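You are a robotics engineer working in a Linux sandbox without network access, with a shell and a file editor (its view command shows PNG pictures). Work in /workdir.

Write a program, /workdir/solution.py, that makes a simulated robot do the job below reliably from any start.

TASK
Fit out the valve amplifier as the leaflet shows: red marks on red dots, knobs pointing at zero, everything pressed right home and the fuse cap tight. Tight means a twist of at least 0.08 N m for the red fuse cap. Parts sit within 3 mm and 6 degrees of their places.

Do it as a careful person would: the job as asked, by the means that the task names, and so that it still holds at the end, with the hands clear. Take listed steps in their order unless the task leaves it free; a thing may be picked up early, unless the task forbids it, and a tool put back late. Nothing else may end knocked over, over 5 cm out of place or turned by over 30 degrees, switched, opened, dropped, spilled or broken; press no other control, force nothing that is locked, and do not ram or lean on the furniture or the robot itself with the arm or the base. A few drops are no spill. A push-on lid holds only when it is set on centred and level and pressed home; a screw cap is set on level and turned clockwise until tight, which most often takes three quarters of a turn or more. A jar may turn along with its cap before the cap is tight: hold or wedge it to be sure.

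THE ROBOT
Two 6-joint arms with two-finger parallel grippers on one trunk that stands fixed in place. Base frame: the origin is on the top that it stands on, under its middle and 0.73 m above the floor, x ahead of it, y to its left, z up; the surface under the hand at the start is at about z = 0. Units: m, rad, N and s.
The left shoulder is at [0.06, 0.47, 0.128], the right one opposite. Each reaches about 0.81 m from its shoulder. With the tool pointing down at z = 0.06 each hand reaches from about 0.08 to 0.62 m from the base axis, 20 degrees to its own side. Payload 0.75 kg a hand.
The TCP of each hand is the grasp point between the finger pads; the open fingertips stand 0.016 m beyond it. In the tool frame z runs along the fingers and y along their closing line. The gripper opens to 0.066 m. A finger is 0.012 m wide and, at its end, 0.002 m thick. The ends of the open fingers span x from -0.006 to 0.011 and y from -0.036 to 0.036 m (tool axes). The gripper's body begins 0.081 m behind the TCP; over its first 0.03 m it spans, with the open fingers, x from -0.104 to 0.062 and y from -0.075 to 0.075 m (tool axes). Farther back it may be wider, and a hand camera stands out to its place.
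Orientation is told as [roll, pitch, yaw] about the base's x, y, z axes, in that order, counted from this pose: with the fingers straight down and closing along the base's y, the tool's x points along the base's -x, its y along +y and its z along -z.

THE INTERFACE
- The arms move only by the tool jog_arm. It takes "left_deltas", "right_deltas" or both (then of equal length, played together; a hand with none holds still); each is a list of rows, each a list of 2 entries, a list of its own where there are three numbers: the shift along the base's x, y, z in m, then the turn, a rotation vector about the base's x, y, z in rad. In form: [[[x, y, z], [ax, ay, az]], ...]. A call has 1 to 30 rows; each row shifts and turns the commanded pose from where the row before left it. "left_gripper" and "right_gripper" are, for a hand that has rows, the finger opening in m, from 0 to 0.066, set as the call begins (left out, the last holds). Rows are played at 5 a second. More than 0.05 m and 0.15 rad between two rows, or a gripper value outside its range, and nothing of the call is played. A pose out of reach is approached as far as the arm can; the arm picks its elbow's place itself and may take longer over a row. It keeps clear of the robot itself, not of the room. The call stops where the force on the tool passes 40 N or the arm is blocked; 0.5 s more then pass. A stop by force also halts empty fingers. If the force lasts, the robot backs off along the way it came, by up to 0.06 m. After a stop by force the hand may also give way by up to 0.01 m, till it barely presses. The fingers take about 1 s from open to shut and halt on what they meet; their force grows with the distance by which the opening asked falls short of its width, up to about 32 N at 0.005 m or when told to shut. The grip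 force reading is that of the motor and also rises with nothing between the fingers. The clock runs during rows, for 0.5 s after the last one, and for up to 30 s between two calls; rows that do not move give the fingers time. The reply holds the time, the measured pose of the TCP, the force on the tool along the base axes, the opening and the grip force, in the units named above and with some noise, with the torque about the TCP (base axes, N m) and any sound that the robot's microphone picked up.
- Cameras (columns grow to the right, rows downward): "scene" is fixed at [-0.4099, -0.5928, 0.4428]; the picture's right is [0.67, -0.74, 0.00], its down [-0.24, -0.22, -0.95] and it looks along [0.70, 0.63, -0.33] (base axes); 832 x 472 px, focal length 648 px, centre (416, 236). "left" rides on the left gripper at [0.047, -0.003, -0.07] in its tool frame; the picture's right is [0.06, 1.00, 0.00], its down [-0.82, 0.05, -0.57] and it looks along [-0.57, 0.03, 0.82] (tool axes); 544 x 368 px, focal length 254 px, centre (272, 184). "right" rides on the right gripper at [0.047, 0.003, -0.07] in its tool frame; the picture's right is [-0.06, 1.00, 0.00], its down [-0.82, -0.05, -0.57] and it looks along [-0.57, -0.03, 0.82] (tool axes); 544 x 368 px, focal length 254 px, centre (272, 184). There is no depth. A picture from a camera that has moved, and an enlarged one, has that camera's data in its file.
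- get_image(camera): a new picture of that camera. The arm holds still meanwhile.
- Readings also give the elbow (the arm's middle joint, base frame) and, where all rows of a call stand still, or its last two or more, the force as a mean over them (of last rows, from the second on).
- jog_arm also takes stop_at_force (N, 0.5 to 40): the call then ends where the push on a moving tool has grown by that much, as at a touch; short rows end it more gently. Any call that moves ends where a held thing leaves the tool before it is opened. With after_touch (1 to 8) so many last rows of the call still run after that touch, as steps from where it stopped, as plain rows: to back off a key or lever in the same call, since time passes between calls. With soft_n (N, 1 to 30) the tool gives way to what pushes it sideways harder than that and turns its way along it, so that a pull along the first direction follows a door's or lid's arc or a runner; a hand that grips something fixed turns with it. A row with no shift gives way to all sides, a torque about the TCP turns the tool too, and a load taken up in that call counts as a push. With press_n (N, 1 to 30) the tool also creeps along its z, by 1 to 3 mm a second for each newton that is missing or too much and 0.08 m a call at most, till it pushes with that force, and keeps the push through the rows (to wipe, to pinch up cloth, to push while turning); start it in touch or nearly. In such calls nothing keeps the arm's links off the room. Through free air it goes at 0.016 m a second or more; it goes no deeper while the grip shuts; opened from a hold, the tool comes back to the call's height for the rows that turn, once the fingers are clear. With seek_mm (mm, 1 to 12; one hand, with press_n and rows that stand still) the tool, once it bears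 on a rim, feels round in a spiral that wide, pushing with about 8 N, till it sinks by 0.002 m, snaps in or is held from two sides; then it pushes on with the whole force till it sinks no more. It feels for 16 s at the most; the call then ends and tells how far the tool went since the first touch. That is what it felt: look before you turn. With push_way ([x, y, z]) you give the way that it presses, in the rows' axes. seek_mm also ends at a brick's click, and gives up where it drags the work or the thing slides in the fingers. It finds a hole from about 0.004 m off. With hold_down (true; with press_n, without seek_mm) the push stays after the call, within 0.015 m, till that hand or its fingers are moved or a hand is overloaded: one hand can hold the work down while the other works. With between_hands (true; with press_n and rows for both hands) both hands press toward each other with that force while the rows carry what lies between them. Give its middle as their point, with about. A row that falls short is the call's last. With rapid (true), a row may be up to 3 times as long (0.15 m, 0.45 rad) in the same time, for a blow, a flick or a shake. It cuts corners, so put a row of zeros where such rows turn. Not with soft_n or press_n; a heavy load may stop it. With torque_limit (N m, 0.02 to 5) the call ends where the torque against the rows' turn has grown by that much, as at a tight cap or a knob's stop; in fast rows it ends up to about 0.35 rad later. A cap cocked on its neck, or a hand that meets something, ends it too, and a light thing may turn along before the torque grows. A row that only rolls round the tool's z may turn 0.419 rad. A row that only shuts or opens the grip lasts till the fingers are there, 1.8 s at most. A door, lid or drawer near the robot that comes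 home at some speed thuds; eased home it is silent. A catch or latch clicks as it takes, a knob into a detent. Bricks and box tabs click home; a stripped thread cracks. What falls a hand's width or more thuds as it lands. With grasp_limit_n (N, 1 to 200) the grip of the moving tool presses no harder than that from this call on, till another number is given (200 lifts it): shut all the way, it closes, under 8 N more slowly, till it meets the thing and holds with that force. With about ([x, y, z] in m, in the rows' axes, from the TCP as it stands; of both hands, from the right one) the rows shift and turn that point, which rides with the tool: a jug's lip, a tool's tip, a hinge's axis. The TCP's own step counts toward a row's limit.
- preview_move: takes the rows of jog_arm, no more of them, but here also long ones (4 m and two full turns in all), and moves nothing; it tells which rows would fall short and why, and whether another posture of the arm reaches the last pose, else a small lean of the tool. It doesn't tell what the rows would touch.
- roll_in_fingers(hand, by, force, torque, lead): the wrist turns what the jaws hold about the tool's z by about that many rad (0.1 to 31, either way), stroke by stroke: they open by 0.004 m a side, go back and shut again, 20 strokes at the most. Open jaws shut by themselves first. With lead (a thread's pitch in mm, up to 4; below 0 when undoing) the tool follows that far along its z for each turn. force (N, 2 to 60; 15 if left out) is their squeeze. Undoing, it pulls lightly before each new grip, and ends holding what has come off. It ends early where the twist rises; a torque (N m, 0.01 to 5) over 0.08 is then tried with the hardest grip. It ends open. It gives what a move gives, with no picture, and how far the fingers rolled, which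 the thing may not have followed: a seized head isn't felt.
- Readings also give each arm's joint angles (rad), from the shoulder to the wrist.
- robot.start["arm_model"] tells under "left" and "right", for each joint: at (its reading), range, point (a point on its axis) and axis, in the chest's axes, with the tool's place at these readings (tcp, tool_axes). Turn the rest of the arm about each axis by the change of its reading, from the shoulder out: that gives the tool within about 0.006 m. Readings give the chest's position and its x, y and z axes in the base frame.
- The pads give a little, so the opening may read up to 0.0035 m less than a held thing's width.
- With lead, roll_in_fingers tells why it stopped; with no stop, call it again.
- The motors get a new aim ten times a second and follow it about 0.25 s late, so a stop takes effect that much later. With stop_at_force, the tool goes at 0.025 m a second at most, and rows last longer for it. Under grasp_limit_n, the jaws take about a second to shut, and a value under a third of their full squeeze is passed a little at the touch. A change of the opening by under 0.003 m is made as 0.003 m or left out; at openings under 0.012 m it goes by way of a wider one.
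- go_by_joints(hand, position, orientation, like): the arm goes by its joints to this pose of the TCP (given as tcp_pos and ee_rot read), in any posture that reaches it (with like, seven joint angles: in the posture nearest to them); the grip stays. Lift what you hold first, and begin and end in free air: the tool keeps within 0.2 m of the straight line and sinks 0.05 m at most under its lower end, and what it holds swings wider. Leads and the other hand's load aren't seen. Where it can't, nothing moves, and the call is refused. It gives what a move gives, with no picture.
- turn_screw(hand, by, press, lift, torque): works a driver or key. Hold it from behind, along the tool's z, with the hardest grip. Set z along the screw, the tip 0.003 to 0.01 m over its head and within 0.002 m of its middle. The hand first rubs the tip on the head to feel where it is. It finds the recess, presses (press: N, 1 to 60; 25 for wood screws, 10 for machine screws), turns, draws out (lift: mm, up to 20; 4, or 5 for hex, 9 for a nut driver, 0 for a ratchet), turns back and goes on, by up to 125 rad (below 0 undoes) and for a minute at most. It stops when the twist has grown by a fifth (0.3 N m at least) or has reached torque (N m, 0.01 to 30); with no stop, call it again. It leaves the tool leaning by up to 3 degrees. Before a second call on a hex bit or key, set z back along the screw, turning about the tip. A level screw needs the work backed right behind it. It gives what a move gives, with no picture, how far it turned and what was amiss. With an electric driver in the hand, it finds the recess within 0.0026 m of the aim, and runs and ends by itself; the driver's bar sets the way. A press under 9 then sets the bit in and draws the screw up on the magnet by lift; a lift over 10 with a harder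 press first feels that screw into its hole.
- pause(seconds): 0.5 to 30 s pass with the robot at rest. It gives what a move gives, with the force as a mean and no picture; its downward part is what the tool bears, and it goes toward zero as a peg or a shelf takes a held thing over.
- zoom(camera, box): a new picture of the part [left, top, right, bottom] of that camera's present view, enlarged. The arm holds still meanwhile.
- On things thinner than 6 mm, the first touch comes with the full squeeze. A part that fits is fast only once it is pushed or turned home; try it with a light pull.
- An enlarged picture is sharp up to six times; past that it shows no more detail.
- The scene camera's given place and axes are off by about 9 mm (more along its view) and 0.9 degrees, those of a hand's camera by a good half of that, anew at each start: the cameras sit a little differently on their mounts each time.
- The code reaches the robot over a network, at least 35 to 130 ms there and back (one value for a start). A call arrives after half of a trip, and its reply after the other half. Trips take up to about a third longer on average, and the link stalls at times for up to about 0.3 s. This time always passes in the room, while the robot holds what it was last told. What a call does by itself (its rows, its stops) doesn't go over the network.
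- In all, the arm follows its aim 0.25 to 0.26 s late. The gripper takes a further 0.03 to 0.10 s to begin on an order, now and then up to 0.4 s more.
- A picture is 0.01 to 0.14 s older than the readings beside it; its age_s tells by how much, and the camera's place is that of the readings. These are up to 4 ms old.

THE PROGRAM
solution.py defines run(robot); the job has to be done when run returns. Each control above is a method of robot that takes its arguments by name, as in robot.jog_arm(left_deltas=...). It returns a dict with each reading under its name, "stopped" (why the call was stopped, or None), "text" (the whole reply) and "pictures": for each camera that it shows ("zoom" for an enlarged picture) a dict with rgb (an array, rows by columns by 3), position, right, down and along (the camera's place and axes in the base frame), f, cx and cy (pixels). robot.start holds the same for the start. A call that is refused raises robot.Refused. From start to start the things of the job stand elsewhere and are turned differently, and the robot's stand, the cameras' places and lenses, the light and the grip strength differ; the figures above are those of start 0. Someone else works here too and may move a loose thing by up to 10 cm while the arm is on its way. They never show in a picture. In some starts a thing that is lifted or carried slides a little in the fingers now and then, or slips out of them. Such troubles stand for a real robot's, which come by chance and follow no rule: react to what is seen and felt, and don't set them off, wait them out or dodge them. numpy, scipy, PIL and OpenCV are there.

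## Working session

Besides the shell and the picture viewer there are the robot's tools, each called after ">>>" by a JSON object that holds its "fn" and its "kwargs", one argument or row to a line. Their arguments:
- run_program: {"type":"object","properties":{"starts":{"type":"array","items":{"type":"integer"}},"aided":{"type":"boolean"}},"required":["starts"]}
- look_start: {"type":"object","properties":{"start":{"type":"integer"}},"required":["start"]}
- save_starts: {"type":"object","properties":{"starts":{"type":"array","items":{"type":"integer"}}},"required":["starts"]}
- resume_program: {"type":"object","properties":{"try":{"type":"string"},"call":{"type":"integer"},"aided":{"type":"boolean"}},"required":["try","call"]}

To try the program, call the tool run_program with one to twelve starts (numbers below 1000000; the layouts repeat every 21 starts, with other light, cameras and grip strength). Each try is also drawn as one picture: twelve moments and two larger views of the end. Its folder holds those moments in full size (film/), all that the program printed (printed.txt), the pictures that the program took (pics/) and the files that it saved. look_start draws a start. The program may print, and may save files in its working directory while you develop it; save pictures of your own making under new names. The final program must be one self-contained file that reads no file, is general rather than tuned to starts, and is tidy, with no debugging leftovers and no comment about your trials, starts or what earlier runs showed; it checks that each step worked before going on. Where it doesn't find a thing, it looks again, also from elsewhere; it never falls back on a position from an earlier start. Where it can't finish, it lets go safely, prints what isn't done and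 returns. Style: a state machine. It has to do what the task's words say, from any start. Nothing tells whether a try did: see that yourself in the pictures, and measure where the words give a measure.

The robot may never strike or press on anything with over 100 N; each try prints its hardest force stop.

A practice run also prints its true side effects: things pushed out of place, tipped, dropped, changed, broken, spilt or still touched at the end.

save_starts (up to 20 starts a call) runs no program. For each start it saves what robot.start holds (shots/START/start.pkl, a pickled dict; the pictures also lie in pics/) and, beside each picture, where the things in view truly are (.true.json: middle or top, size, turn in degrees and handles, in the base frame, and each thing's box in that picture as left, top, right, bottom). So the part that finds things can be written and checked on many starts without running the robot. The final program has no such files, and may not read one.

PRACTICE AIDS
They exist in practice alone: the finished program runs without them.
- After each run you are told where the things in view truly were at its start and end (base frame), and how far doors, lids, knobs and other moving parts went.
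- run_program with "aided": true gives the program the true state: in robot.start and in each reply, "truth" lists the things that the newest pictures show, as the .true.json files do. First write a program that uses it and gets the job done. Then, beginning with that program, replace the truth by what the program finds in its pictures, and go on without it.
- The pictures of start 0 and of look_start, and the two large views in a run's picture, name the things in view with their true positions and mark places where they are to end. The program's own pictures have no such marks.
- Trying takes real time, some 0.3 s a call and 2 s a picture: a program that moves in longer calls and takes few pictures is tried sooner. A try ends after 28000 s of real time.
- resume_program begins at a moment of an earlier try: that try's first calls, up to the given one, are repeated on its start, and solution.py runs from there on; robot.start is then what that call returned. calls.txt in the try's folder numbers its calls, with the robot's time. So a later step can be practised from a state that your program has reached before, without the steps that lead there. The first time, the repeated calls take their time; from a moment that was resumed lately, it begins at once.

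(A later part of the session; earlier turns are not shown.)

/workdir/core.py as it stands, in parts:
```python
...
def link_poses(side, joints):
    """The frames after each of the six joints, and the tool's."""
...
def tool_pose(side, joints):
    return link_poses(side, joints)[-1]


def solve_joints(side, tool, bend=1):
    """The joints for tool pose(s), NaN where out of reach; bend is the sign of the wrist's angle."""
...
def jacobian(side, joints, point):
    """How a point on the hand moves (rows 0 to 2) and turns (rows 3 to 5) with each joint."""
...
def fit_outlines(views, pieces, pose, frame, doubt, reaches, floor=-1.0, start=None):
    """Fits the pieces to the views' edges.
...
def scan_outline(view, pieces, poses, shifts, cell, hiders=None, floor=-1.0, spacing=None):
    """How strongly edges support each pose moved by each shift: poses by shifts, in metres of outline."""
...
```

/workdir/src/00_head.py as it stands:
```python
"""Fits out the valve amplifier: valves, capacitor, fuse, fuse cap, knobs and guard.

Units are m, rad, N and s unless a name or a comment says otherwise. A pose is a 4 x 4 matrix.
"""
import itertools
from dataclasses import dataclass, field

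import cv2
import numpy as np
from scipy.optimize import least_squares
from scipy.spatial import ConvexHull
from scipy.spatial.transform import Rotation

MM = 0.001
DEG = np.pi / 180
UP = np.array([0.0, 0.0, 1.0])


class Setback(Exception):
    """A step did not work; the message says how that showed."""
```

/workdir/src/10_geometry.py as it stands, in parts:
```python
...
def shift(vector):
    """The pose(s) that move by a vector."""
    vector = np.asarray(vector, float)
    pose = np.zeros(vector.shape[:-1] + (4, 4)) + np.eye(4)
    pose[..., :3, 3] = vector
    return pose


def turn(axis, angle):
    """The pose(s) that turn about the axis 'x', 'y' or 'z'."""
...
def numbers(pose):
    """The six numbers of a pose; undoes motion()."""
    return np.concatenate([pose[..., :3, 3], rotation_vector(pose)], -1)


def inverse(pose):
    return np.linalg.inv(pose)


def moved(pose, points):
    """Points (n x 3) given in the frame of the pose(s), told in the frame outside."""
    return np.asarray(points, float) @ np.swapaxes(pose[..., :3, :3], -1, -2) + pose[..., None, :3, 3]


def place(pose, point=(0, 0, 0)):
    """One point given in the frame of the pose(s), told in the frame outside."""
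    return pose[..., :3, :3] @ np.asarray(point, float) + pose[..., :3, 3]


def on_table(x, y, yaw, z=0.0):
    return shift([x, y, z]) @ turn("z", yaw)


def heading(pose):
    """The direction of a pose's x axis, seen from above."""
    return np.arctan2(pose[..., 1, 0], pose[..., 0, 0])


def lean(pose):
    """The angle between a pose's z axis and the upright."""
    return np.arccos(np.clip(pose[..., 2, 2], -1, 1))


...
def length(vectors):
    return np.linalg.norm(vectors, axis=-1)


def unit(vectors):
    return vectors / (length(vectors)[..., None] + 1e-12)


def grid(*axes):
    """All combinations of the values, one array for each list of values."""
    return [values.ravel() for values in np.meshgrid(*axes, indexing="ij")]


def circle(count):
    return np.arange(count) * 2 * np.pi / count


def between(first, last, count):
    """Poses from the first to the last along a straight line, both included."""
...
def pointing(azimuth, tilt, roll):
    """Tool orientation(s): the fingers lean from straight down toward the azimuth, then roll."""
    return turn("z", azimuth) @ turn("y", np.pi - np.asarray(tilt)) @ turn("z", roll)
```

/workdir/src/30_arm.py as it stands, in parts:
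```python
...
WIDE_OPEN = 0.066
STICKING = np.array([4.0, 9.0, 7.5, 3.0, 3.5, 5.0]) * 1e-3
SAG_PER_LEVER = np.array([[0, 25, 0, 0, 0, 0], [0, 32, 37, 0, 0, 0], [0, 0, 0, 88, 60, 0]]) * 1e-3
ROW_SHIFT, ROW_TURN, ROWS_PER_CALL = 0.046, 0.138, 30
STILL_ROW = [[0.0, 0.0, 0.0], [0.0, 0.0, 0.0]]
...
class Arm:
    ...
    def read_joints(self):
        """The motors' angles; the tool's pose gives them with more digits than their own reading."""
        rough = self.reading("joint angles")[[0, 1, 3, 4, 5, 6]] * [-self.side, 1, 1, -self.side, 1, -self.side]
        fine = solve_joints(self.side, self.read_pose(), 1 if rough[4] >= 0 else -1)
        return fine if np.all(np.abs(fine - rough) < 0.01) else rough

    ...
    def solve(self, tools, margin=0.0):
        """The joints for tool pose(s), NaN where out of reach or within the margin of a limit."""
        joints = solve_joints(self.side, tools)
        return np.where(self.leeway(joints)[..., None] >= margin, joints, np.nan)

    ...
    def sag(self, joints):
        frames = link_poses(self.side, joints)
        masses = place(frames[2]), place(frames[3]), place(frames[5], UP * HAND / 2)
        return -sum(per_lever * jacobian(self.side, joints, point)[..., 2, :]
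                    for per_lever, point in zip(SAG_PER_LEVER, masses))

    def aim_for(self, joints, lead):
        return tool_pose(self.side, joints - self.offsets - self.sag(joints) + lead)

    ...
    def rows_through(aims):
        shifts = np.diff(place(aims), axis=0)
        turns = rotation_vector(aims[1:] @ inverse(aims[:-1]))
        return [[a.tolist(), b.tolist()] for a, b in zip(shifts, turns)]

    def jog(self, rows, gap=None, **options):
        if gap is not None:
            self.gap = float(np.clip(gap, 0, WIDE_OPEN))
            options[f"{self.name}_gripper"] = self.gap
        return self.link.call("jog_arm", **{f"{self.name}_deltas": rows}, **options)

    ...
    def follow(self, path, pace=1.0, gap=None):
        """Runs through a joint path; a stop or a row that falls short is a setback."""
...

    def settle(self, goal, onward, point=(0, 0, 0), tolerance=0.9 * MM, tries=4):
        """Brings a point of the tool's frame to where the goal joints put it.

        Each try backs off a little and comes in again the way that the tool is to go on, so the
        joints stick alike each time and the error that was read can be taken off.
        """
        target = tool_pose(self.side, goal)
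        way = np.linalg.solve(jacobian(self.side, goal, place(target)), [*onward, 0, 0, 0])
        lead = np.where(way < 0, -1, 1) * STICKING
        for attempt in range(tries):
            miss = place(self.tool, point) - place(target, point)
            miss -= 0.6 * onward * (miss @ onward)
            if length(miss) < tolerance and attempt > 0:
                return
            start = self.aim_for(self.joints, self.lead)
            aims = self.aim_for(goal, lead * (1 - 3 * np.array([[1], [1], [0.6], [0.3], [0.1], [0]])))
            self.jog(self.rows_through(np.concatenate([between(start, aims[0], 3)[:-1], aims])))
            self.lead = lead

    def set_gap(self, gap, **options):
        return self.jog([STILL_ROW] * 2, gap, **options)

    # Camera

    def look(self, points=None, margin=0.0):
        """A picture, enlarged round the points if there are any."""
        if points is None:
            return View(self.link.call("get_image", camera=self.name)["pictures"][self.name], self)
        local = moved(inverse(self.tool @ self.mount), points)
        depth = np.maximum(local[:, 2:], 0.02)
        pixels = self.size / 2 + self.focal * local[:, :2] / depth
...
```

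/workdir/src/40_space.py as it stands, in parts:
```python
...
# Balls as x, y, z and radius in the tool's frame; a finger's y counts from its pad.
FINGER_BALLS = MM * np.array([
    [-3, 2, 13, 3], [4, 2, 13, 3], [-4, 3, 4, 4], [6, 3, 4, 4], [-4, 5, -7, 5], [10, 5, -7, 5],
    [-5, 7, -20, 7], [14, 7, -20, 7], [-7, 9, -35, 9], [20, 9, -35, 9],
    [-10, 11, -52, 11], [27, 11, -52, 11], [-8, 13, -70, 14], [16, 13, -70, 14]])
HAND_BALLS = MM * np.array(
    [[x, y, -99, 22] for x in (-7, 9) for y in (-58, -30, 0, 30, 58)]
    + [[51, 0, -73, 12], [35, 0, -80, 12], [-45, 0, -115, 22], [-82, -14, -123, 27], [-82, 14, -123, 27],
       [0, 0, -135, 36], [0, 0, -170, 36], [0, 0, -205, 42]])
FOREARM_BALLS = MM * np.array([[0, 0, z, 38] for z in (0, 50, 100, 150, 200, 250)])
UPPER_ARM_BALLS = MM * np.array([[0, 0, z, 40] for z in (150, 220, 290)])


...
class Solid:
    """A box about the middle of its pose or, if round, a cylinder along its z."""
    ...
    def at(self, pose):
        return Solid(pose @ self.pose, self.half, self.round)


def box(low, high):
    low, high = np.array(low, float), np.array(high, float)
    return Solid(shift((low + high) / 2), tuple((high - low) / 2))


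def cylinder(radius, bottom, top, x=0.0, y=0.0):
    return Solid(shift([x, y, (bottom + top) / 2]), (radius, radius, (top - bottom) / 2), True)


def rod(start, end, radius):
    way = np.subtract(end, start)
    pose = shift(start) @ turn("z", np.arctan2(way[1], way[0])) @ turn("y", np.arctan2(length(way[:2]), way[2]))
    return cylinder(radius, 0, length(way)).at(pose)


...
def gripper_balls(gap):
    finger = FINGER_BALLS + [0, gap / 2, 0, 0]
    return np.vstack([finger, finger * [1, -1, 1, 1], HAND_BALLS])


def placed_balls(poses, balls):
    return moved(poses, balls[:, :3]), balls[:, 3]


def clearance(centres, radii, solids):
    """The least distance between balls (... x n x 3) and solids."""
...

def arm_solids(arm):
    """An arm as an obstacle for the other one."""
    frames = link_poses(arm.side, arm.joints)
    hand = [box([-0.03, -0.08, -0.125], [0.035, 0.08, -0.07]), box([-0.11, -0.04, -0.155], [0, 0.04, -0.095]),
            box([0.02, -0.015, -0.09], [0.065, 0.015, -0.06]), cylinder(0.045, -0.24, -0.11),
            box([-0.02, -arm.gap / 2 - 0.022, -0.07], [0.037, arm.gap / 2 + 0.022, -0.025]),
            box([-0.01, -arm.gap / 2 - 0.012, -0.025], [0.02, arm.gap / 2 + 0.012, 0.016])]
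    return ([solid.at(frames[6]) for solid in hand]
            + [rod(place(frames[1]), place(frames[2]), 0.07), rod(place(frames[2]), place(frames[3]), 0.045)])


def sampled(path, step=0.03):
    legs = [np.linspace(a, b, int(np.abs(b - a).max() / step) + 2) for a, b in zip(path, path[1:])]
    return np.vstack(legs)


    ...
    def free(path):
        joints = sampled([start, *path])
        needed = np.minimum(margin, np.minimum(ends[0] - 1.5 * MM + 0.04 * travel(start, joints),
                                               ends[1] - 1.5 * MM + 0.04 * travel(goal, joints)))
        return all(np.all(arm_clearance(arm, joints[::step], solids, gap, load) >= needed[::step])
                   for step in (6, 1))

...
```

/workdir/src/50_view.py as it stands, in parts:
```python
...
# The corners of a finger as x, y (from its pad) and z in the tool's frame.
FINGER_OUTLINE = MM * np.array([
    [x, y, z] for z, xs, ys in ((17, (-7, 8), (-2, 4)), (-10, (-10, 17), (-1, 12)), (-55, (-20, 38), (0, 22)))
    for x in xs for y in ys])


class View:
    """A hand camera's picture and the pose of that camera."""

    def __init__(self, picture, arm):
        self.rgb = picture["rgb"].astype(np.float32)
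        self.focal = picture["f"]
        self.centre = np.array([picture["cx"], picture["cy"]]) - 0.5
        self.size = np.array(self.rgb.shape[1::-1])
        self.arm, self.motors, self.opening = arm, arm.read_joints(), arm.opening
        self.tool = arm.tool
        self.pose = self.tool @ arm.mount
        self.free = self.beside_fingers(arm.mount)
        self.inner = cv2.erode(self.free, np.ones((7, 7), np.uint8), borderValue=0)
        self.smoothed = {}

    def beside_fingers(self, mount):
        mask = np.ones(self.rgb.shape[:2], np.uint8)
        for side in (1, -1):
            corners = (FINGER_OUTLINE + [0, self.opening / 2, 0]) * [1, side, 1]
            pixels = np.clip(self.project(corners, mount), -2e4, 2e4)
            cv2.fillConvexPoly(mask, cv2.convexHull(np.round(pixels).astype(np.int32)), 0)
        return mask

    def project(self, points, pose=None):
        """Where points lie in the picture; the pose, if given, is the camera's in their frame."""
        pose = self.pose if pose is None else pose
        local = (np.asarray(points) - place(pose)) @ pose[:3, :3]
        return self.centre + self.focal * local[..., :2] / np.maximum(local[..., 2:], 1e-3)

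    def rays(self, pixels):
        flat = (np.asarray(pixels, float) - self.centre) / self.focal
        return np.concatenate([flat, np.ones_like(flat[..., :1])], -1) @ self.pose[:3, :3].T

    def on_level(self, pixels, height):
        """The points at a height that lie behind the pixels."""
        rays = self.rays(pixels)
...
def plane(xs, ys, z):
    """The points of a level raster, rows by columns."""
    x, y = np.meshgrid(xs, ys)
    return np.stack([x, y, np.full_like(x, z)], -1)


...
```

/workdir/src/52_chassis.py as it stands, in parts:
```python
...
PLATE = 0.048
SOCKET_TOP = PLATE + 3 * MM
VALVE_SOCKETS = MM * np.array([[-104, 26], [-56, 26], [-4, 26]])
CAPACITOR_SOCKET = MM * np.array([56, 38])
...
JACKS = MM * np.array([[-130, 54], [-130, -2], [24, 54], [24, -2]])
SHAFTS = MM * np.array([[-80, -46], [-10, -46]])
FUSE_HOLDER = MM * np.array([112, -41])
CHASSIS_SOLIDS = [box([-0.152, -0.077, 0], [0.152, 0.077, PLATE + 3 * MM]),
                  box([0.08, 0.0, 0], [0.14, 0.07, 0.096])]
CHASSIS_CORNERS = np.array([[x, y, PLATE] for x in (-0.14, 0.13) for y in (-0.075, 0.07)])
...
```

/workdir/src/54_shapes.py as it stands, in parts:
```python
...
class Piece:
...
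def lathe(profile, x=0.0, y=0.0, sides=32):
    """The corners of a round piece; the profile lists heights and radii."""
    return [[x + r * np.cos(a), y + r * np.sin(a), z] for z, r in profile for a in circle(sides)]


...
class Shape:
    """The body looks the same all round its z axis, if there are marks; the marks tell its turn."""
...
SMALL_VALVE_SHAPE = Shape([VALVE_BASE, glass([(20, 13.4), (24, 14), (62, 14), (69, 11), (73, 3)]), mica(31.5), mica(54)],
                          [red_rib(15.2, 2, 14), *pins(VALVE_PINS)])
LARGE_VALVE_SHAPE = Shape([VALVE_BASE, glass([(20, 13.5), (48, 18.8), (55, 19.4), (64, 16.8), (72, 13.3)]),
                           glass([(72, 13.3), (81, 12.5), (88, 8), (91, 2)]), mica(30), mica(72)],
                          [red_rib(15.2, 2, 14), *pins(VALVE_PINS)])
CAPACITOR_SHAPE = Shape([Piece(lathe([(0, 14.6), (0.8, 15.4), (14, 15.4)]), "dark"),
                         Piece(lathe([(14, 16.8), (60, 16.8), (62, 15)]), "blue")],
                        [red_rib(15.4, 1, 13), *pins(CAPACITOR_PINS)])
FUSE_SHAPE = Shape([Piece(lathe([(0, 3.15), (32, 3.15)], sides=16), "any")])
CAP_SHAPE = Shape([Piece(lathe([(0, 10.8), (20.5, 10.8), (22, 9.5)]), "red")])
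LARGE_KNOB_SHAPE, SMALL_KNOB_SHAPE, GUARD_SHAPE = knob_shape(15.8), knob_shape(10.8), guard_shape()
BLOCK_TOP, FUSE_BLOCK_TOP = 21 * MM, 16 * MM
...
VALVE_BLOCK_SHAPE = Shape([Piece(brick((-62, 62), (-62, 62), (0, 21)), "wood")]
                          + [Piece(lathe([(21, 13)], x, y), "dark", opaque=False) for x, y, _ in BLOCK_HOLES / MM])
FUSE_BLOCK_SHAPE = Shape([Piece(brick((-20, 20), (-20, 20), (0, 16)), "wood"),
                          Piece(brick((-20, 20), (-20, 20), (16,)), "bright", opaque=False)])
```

```bash
cd /workdir && python3 - <<'E'
import re
def sub(f,a,b,cnt=1):
    s=open(f).read(); assert a in s,(f,a); open(f,'w').write(s.replace(a,b,cnt))
s=open('src/40_space.py').read()
i=s.index('FINGER_BALLS = '); j=s.index('FOREARM_BALLS')
s=s[:i]+'''FINGER_BALLS = MM * np.array([
    [-1.5, 1, 14, 2.5], [6.5, 1, 14, 2.5], [-2, 2.5, 6, 4], [7, 2.5, 6, 4], [-5, 5.5, -5, 6], [9, 5.5, -5, 6],
    [-9, 9.5, -18, 9], [12, 9.5, -18, 9], [-13, 13, -33, 12], [15, 13, -33, 12],
    [-16, 17, -50, 14], [18, 17, -50, 14], [0, 20, -64, 16]])
HAND_BALLS = MM * np.array(
    [[x, y, -99, 22] for x in (-7, 9) for y in (-58, -30, 0, 30, 58)]
    + [[51, 0, -73, 12], [35, 0, -80, 12], [-45, 0, -115, 24], [-82, -14, -123, 30], [-82, 14, -123, 30],
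       [0, 0, -135, 36], [0, 0, -170, 42], [0, 0, -205, 50]])
'''+s[j:]
s=s.replace('UPPER_ARM_BALLS = MM * np.array([[0, 0, z, 40] for z in (150, 220, 290)])\n','')
i=s.index('def arm_solids'); j=s.index('def sampled')
s=s[:i]+'''def arm_solids(arm, joints):
    """An arm as an obstacle for the other one."""
    frames = link_poses(arm.side, joints)
    hand = [box([-0.03, -0.08, -0.125], [0.035, 0.08, -0.07]), box([-0.11, -0.04, -0.155], [0, 0.04, -0.095]),
            box([0.02, -0.015, -0.09], [0.065, 0.015, -0.06]), cylinder(0.05, -0.24, -0.11),
            box([-0.025, -arm.gap / 2 - 0.032, -0.07], [0.027, arm.gap / 2 + 0.032, -0.02]),
            box([-0.014, -arm.gap / 2 - 0.016, -0.02], [0.017, arm.gap / 2 + 0.016, 0.016])]
    return ([solid.at(frames[6]) for solid in hand]
            + [rod(place(frames[1]), place(frames[2]), 0.07), rod(place(frames[2]), place(frames[3]), 0.045)])


'''+s[j:]
s=s.replace('''        return Solid(pose @ self.pose, self.half, self.round)
''','''        return Solid(pose @ self.pose, self.half, self.round)

    def balls(self):
        """Small balls that stand for the solid when it is carried."""
        points = np.stack(grid(*(np.linspace(-half, half, int(half / 0.02) + 2) for half in self.half)), -1)
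        if self.round:
            points[:, :2] *= self.half[0] / np.maximum(length(points[:, :2]), self.half[0])[:, None]
        return np.column_stack([moved(self.pose, points), np.full(len(points), 3 * MM)])
''')
open('src/40_space.py','w').write(s)

sub('src/52_chassis.py','FUSE_HOLDER = MM * np.array([112, -41])','FUSE_HOLDER = MM * np.array([112, -42])')
sub('src/52_chassis.py','''CHASSIS_SOLIDS = [box([-0.152, -0.077, 0], [0.152, 0.077, PLATE + 3 * MM]),
                  box([0.08, 0.0, 0], [0.14, 0.07, 0.096])]''','''CHASSIS_SOLIDS = [box([-0.152, -0.077, 0], [0.152, 0.077, PLATE + MM]), box([0.08, 0.0, 0], [0.14, 0.07, 0.096])]''')
sub('src/54_shapes.py','lathe([(21, 13)], x, y)','lathe([(21, 12)], x, y)')
open('src/54_shapes.py','a').write('''HOLDER_SHAPE = Shape([Piece(lathe([(0, 10), (5, 10)]), "dark"), Piece(lathe([(5, 6.5), (11, 6.5)]), "any")])
LEAFLET_SHAPE = Shape([Piece([[x, y, z] for x in (-210, 210) for y, z in ((-96, 2), (96, 265))], "bright", opaque=False)])
''')

s=open('src/50_view.py').read()
i=s.index('FINGER_OUTLINE = '); j=s.index('    def project')
s=s[:i]+'''FINGER_OUTLINE = MM * np.array([
    [x, y, z] for z, xs, ys in ((17, (-6, 10), (-1.5, 4)), (-10, (-14, 17), (-1, 15)), (-55, (-25, 30), (0, 32)))
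    for x in xs for y in ys])


def finger_corners(tool, opening):
    """For each finger the points that enclose it."""
    return [moved(tool, (FINGER_OUTLINE + [0, opening / 2, 0]) * [1, side, 1]) for side in (1, -1)]


class View:
    """A hand camera's picture, the pose of that camera, and where the picture is of use."""

    def __init__(self, picture, arm):
        self.rgb = picture["rgb"].astype(np.float32)
        self.focal = picture["f"]
        self.centre = np.array([picture["cx"], picture["cy"]]) - 0.5
        self.size = np.array(self.rgb.shape[1::-1])
        self.arm, self.motors, self.opening = arm, arm.read_joints(), arm.opening
        self.tool = arm.tool
        self.pose = self.tool @ arm.mount
        self.smoothed = {}
        self.free = np.ones(self.rgb.shape[:2], np.uint8)
        self.blot(finger_corners(self.tool, self.opening))

    def blot(self, bodies):
        """Leaves out what the bodies, each given by its corners, cover."""
        self.free = self.free.copy()
        for corners in bodies:
            if ((corners - place(self.pose)) @ self.pose[:3, 2]).max() > 0.02:
                pixels = np.clip(self.project(corners), -2e4, 2e4)
                cv2.fillConvexPoly(self.free, cv2.convexHull(np.round(pixels).astype(np.int32)), 0)
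        self.inner = cv2.erode(self.free, np.ones((7, 7), np.uint8), borderValue=0)

    def without(self, bodies):
        view = copy.copy(self)
        view.blot(bodies)
        return view

    def taken_from(self, pose):
        view = copy.copy(self)
        view.pose = pose
        return view

'''+s[j:]
open('src/50_view.py','w').write(s)
sub('src/00_head.py','import itertools\nfrom dataclasses import dataclass, field\n','import copy\nimport itertools\nfrom dataclasses import dataclass, field\nfrom enum import Enum, auto\n')

s=open('src/30_arm.py').read()
s=s.replace("SAG_PER_LEVER =","COMPLIANCE = np.array([6.5, 5.0, 5.0, 8.0, 10.0, 60.0]) * 1e-3\nSAG_PER_LEVER =",1)
i=s.index('    def settle'); j=s.index('    # Camera')
s=s[:i]+'''    def reach(self, tools):
        """The joints for tool pose(s) that have to be in reach."""
        joints = self.solve(tools, margin=-0.012)
        if not np.isfinite(joints).all():
            raise Setback(f"the {self.name} arm cannot reach that far")
        return joints

    def line(self, tool, pace=0.25, gap=None):
        """Takes the tool along a straight line."""
        self.follow(self.reach(between(self.tool, tool, 8)[1:]), pace, gap)

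    def lead_along(self, joints, way):
        """The lead that keeps the joints going while the tool goes that way."""
        rates = np.linalg.solve(jacobian(self.side, joints, place(tool_pose(self.side, joints))), [*way, 0, 0, 0])
        return np.where(rates < 0, -1, 1) * STICKING

    def settle(self, target, onward, point=(0, 0, 0), tolerance=0.7 * MM, tries=4):
        """Brings a point of the tool's frame to where the target pose puts it.

        Each try backs off a little and comes in again the way that the tool is to go on, so the
        joints stick alike each time and the error that was read can be taken off.
        """
        goal = self.reach(target)
        lead = self.lead_along(goal, onward)
        for attempt in range(tries):
            miss = place(self.tool, point) - place(target, point)
            miss -= 0.6 * onward * (miss @ onward)
            if length(miss) < tolerance and attempt > 0:
                return
            start = self.aim_for(self.joints, self.lead)
            aims = self.aim_for(goal, lead * (1 - 3 * np.array([[1], [1], [0.6], [0.3], [0.1], [0]])))
            self.jog(self.rows_through(np.concatenate([between(start, aims[0], 3)[:-1], aims])))
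            self.lead = lead

    def push(self, target, way, point, allowed):
        """Takes a point of the tool's frame along the way to where the target pose puts it.

        Where it is held up, the aim is led by as much as the soft joints give under a force along
        the way alone; allowed(distance left) tells how large that may get. Returns the distance left.
        """
        aim, force = self.aim_for(self.joints, self.lead), 0.0
        left = (place(target, point) - place(self.tool, point)) @ way
        while left > 0.6 * MM and force <= allowed(left):
            pose = shift(-way * max(left - 2.5 * MM, 0)) @ target
            goal = self.reach(pose)
            torques = jacobian(self.side, goal, place(pose, point))[:3].T @ way * force
            aim, last = self.aim_for(goal, self.lead_along(goal, way) + COMPLIANCE * torques), aim
            reply = self.jog(self.rows_through(between(last, aim, 3)))
            left, before = (place(target, point) - place(self.tool, point)) @ way, left
            trace("push", arm=self, force=force, left=left, miss=numbers(inverse(shift(place(target, point))) @ self.tool @ inverse(target) @ shift(place(target, point))), reply=reply)
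            if reply["stopped"]:
                self.lead = np.zeros(6)
                return left
            force = force + 3.0 if before - left < 1.0 * MM else max(force - 3.0 * (before - left > 4 * MM), 0.0)
        self.lead = solve_joints(self.side, aim) - self.read_joints() + self.sag(self.joints)
        return left

    def relax(self, way):
        """Takes the force off after a push."""
        lead = self.lead_along(self.joints, way) / 2
        self.jog(self.rows_through(between(self.aim_for(self.joints, self.lead), self.aim_for(self.joints, lead), 4)))
        self.lead = lead

    def set_gap(self, gap, **options):
        return self.jog([STILL_ROW] * 4, gap, **options)

'''+s[j:]
open('src/30_arm.py','w').write(s)
open('src/01_trace.py','w').write('def trace(tag, **values):\n    pass\n')
E
cat > src/58_things.py <<'E'
# ------------------------------------------------------------------------------------------------
# The kinds of things, how they rest and how they are held
# ------------------------------------------------------------------------------------------------

@dataclass
class Stance:
    """A way to rest: the pose over the point of the table under the middle, and the turns that look unlike."""
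    pose: np.ndarray
    turns: np.ndarray
    floor: float = -1.0


def stance(shape, leaning=0.0, turns=(0.0,), lowest=0.0, floor=-1.0):
    pose = turn("x", leaning * DEG) @ shift(-shape.middle * UP)
    return Stance(shift(UP * (lowest - moved(pose, shape.corners)[:, 2].min())) @ pose, np.array(turns), floor)


@dataclass
class Hold:
    """A grip across the z axis, in mm: its height, how far the TCP stands back, the thing's width."""
    height: float
    back: float
    width: float
    azimuths: np.ndarray = field(default_factory=lambda: circle(24))
    cost: float = 0.0


@dataclass(eq=False)
class Kind:
    """Depth is the way from a part's first touch till it is home, and push the force it may take."""
    name: str
    shape: Shape
    solids: list
    stances: list
    holds: list = field(default_factory=list)
    depth: float = 0.0
    push: float = 0.0
    headroom: float = 0.03

    @property
    def balls(self):
        return np.vstack([solid.balls() for solid in self.solids])


def plug_in(name, shape, radius, top, leaning, holds):
    return Kind(name, shape, [cylinder(radius, 0, top), cylinder(0.011, -0.016, 0)],
                [stance(shape, lowest=BLOCK_TOP - 16 * MM, floor=BLOCK_TOP - 0.5 * MM), stance(shape, leaning, circle(36))],
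                holds, depth=16 * MM, push=33.0)


def knob(name, shape, radius):
    return Kind(name, shape, [cylinder(radius * MM, 0, 0.019)], [stance(shape)],
                [Hold(12, 7, 2 * radius), Hold(13, 10, 2 * radius, cost=0.2)], depth=10 * MM, push=33.0)


SMALL_VALVE = plug_in("small valve", SMALL_VALVE_SHAPE, 0.015, 0.073, 91,
                      [Hold(36, 0, 28), Hold(36, 6, 28, cost=0.1), Hold(52, 0, 28, cost=0.2)])
LARGE_VALVE = plug_in("large valve", LARGE_VALVE_SHAPE, 0.0194, 0.091, 86,
                      [Hold(54, 0, 38.8), Hold(54, 5, 38.8, cost=0.1)])
CAPACITOR = plug_in("capacitor", CAPACITOR_SHAPE, 0.0168, 0.062, 90,
                    [Hold(32, 0, 33.6), Hold(32, 5, 33.6, cost=0.1), Hold(46, 0, 33.6, cost=0.2)])
FUSE = Kind("fuse", FUSE_SHAPE, [cylinder(3.2 * MM, 0, 0.032)],
            [stance(FUSE_SHAPE, lowest=5 * MM, floor=FUSE_BLOCK_TOP), stance(FUSE_SHAPE, 90, circle(36)[:18])],
            [Hold(27, 11, 6.3)], depth=18 * MM, push=6.0)
CAP = Kind("fuse cap", CAP_SHAPE, [cylinder(0.011, 0, 0.022)], [stance(CAP_SHAPE)],
           [Hold(14, 6, 21.6)], depth=6 * MM, push=6.0)
LARGE_KNOB, SMALL_KNOB = knob("large knob", LARGE_KNOB_SHAPE, 15.8), knob("small knob", SMALL_KNOB_SHAPE, 10.8)
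GUARD = Kind("guard", GUARD_SHAPE, [box([-0.081, -0.032, -0.011], [0.081, 0.032, 0.1065]),
                                    box([-0.024, -0.006, 0.1065], [0.024, 0.006, 0.132])],
             [stance(GUARD_SHAPE, 0, circle(48)[:24]), stance(GUARD_SHAPE, 90, circle(48))],
             [Hold(125, 4, 12, circle(2)), Hold(125, 5, 48, circle(2) + np.pi / 2, cost=0.5)],
             depth=11 * MM, push=33.0, headroom=0.1)
VALVE_BLOCK = Kind("valve block", VALVE_BLOCK_SHAPE, [box([-0.062, -0.062, 0], [0.062, 0.062, BLOCK_TOP])],
                   [stance(VALVE_BLOCK_SHAPE, 0, circle(48)[:12])])
FUSE_BLOCK = Kind("fuse block", FUSE_BLOCK_SHAPE, [box([-0.02, -0.02, 0], [0.02, 0.02, FUSE_BLOCK_TOP])],
                  [stance(FUSE_BLOCK_SHAPE, 0, circle(32)[:8])])
LEAFLET = Kind("leaflet", LEAFLET_SHAPE,
               [box([-0.215, -0.1, -0.01], [0.215, 0.1, 0.012]),
                box([-0.215, 0, -0.2], [0.215, 0.332, 0.005]).at(shift([0, -0.096, 0]) @ turn("x", 54 * DEG))],
               [stance(LEAFLET_SHAPE, 0, DEG * np.arange(-110, -69, 2.0), 2 * MM)])
PLUG_INS = SMALL_VALVE, LARGE_VALVE, CAPACITOR


@dataclass(eq=False)
class Thing:
    """A thing in the room. It has a home, in the chassis frame, once it is fitted."""
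    kind: Kind
    pose: np.ndarray
    home: np.ndarray = None

    @property
    def middle(self):
        return place(self.pose, self.kind.shape.middle)

    @property
    def solids(self):
        return [solid.at(self.pose) for solid in self.kind.solids]

    @property
    def bodies(self):
        """The corners of each piece that can hide something."""
        return [moved(self.pose, piece.corners) for piece in self.kind.shape.body]


@dataclass
class Step:
    """A part and its place in the chassis frame; the turns are those that will do there."""
    kind: Kind
    home: np.ndarray
    turns: np.ndarray = field(default_factory=lambda: np.zeros(1))

    @property
    def homes(self):
        return self.home @ turn("z", self.turns)


STEPS = [Step(SMALL_VALVE, shift([*VALVE_SOCKETS[0], SOCKET_TOP])),
         Step(SMALL_VALVE, shift([*VALVE_SOCKETS[1], SOCKET_TOP])),
         Step(LARGE_VALVE, shift([*VALVE_SOCKETS[2], SOCKET_TOP])),
         Step(CAPACITOR, shift([*CAPACITOR_SOCKET, SOCKET_TOP])),
         Step(FUSE, shift([*FUSE_HOLDER, PLATE - 7 * MM]), circle(24)),
         Step(CAP, shift([*FUSE_HOLDER, PLATE + 5 * MM]), circle(24)),
         Step(LARGE_KNOB, shift([*SHAFTS[0], PLATE + 2 * MM])),
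         Step(SMALL_KNOB, shift([*SHAFTS[1], PLATE + 2 * MM])),
         Step(GUARD, shift([*JACKS.mean(0), PLATE + MM]), circle(2))]


@dataclass
class Grip:
    """The tool's pose in a thing's frame, the thing's width there, and the height of the grip on its axis."""
    pose: np.ndarray
    width: float
    height: float
    cost: float = 0.0

    @property
    def gap(self):
        return min(self.width + 0.024, WIDE_OPEN)


def grips_for(thing):
    """The grips that close level on the thing as it rests and keep the hand clear of it."""
    upward = np.arctan2(thing.pose[2, 1], thing.pose[2, 0]) if thing.kind is not GUARD else 0.0
    grips = []
    for hold in thing.kind.holds:
        azimuth, tilt = grid(hold.azimuths + upward, DEG * np.arange(-75, 76, 7.5))
        poses = shift(UP * hold.height * MM) @ pointing(azimuth, tilt, 0) @ shift(-UP * hold.back * MM)
        costs = hold.cost + 0.6 * (tilt / (45 * DEG)) ** 2
        batch = [Grip(pose, hold.width * MM, hold.height * MM, cost) for pose, cost in zip(poses, costs)]
        room = clearance(*placed_balls(poses, gripper_balls(batch[0].gap)), thing.kind.solids)
        level = np.abs((thing.pose @ poses)[:, 2, 1]) < 0.08
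        grips += itertools.compress(batch, level & (room > 2 * MM))
    return grips
E
cat > src/62_examining.py <<'E'
# ------------------------------------------------------------------------------------------------
# Fitting things at rest and things in a hand
# ------------------------------------------------------------------------------------------------

GOOD_FIT = 0.3


def upright(pose):
    return lean(pose) < 45 * DEG


def floor_under(thing):
    """The height below which a thing that stands in a block is hidden."""
    return thing.kind.stances[0].floor if upright(thing.pose) else -1.0


def fit_resting(views, thing, reaches, slack=0.01, marks=False):
    """Fits a thing that rests as before, up to about the slack from where it was."""
    shape = thing.kind.shape
    if upright(thing.pose):
        frame, tumble = on_table(*thing.middle[:2], heading(thing.pose), thing.middle[2]), (0.01, 0.01)
    else:
        frame = on_table(*thing.middle[:2], np.arctan2(thing.pose[1, 2], thing.pose[0, 2]), thing.middle[2])
        tumble = (0.15 if marks else 0.005, 0.015)
    spin = 0.2 if marks or not upright(thing.pose) or len(thing.kind.stances[0].turns) > 1 else 1e-4
    return fit_outlines(views, shape.pieces if marks else shape.body, thing.pose, frame,
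                        [slack, slack, 1.2 * MM, *tumble, spin], reaches, floor_under(thing))


def find_near(view, kind, point, radius, stances=None, cell=2 * MM):
    """The best fit of a thing of that kind, resting in any way, within the radius of the point."""
    steps = np.arange(-round(radius / cell), round(radius / cell) + 1) * cell
    shifts = plane(steps, steps, 0.0).reshape(-1, 3)
    spacing = max(1.5 * cell, length(np.ptp(kind.shape.corners, axis=0)) / 30)
    fits = []
    for rest in stances or kind.stances:
        poses = on_table(point[0], point[1], rest.turns) @ rest.pose
        scores = scan_outline(view, kind.shape.body, poses, shifts, cell, floor=rest.floor, spacing=spacing)
        best_pose, best_shift = np.unravel_index(scores.argmax(), scores.shape)
        guess = Thing(kind, shift(shifts[best_shift]) @ poses[best_pose])
        fits.append(fit_resting([view], guess, (2.5 * cell, 3 * MM, 1.5 * MM)))
    return max(fits, key=lambda fit: fit.score)


def mark_shown(fit, shape):
    """Whether the fit found the mark that tells a part's turn."""
    index = len(shape.body)
    return fit.support[index] > 0.45 and fit.amount[index] > 0.012


def fit_held(views, thing, grip, reaches):
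    """Fits a part that the fingers hold; it can slide and swing between the pads, and roll a little."""
    tool = thing.pose @ grip.pose
    centre, across = place(thing.pose, UP * grip.height), tool[:3, 1]
    frame = shift(centre)
    frame[:3, 2] = thing.pose[:3, 2]
    frame[:3, 0] = unit(np.cross(across, frame[:3, 2]))
    frame[:3, 1] = np.cross(frame[:3, 2], frame[:3, 0])
    roll = 0.15 if thing.kind.shape.marks else 0.015
    return fit_outlines(views, thing.kind.shape.pieces, thing.pose, frame,
                        [4 * MM, 1.5 * MM, 5 * MM, 0.015, 0.1, roll], reaches)
E
python3 - <<'E'
s=open('/workdir/src/10_geometry.py').read()
s=s.replace('''    return shift([x, y, z]) @ turn("z", yaw)''','''    return shift(np.stack(np.broadcast_arrays(x, y, z), -1)) @ turn("z", yaw)''')
open('/workdir/src/10_geometry.py','w').write(s)
E
```

```text
(no output)
```

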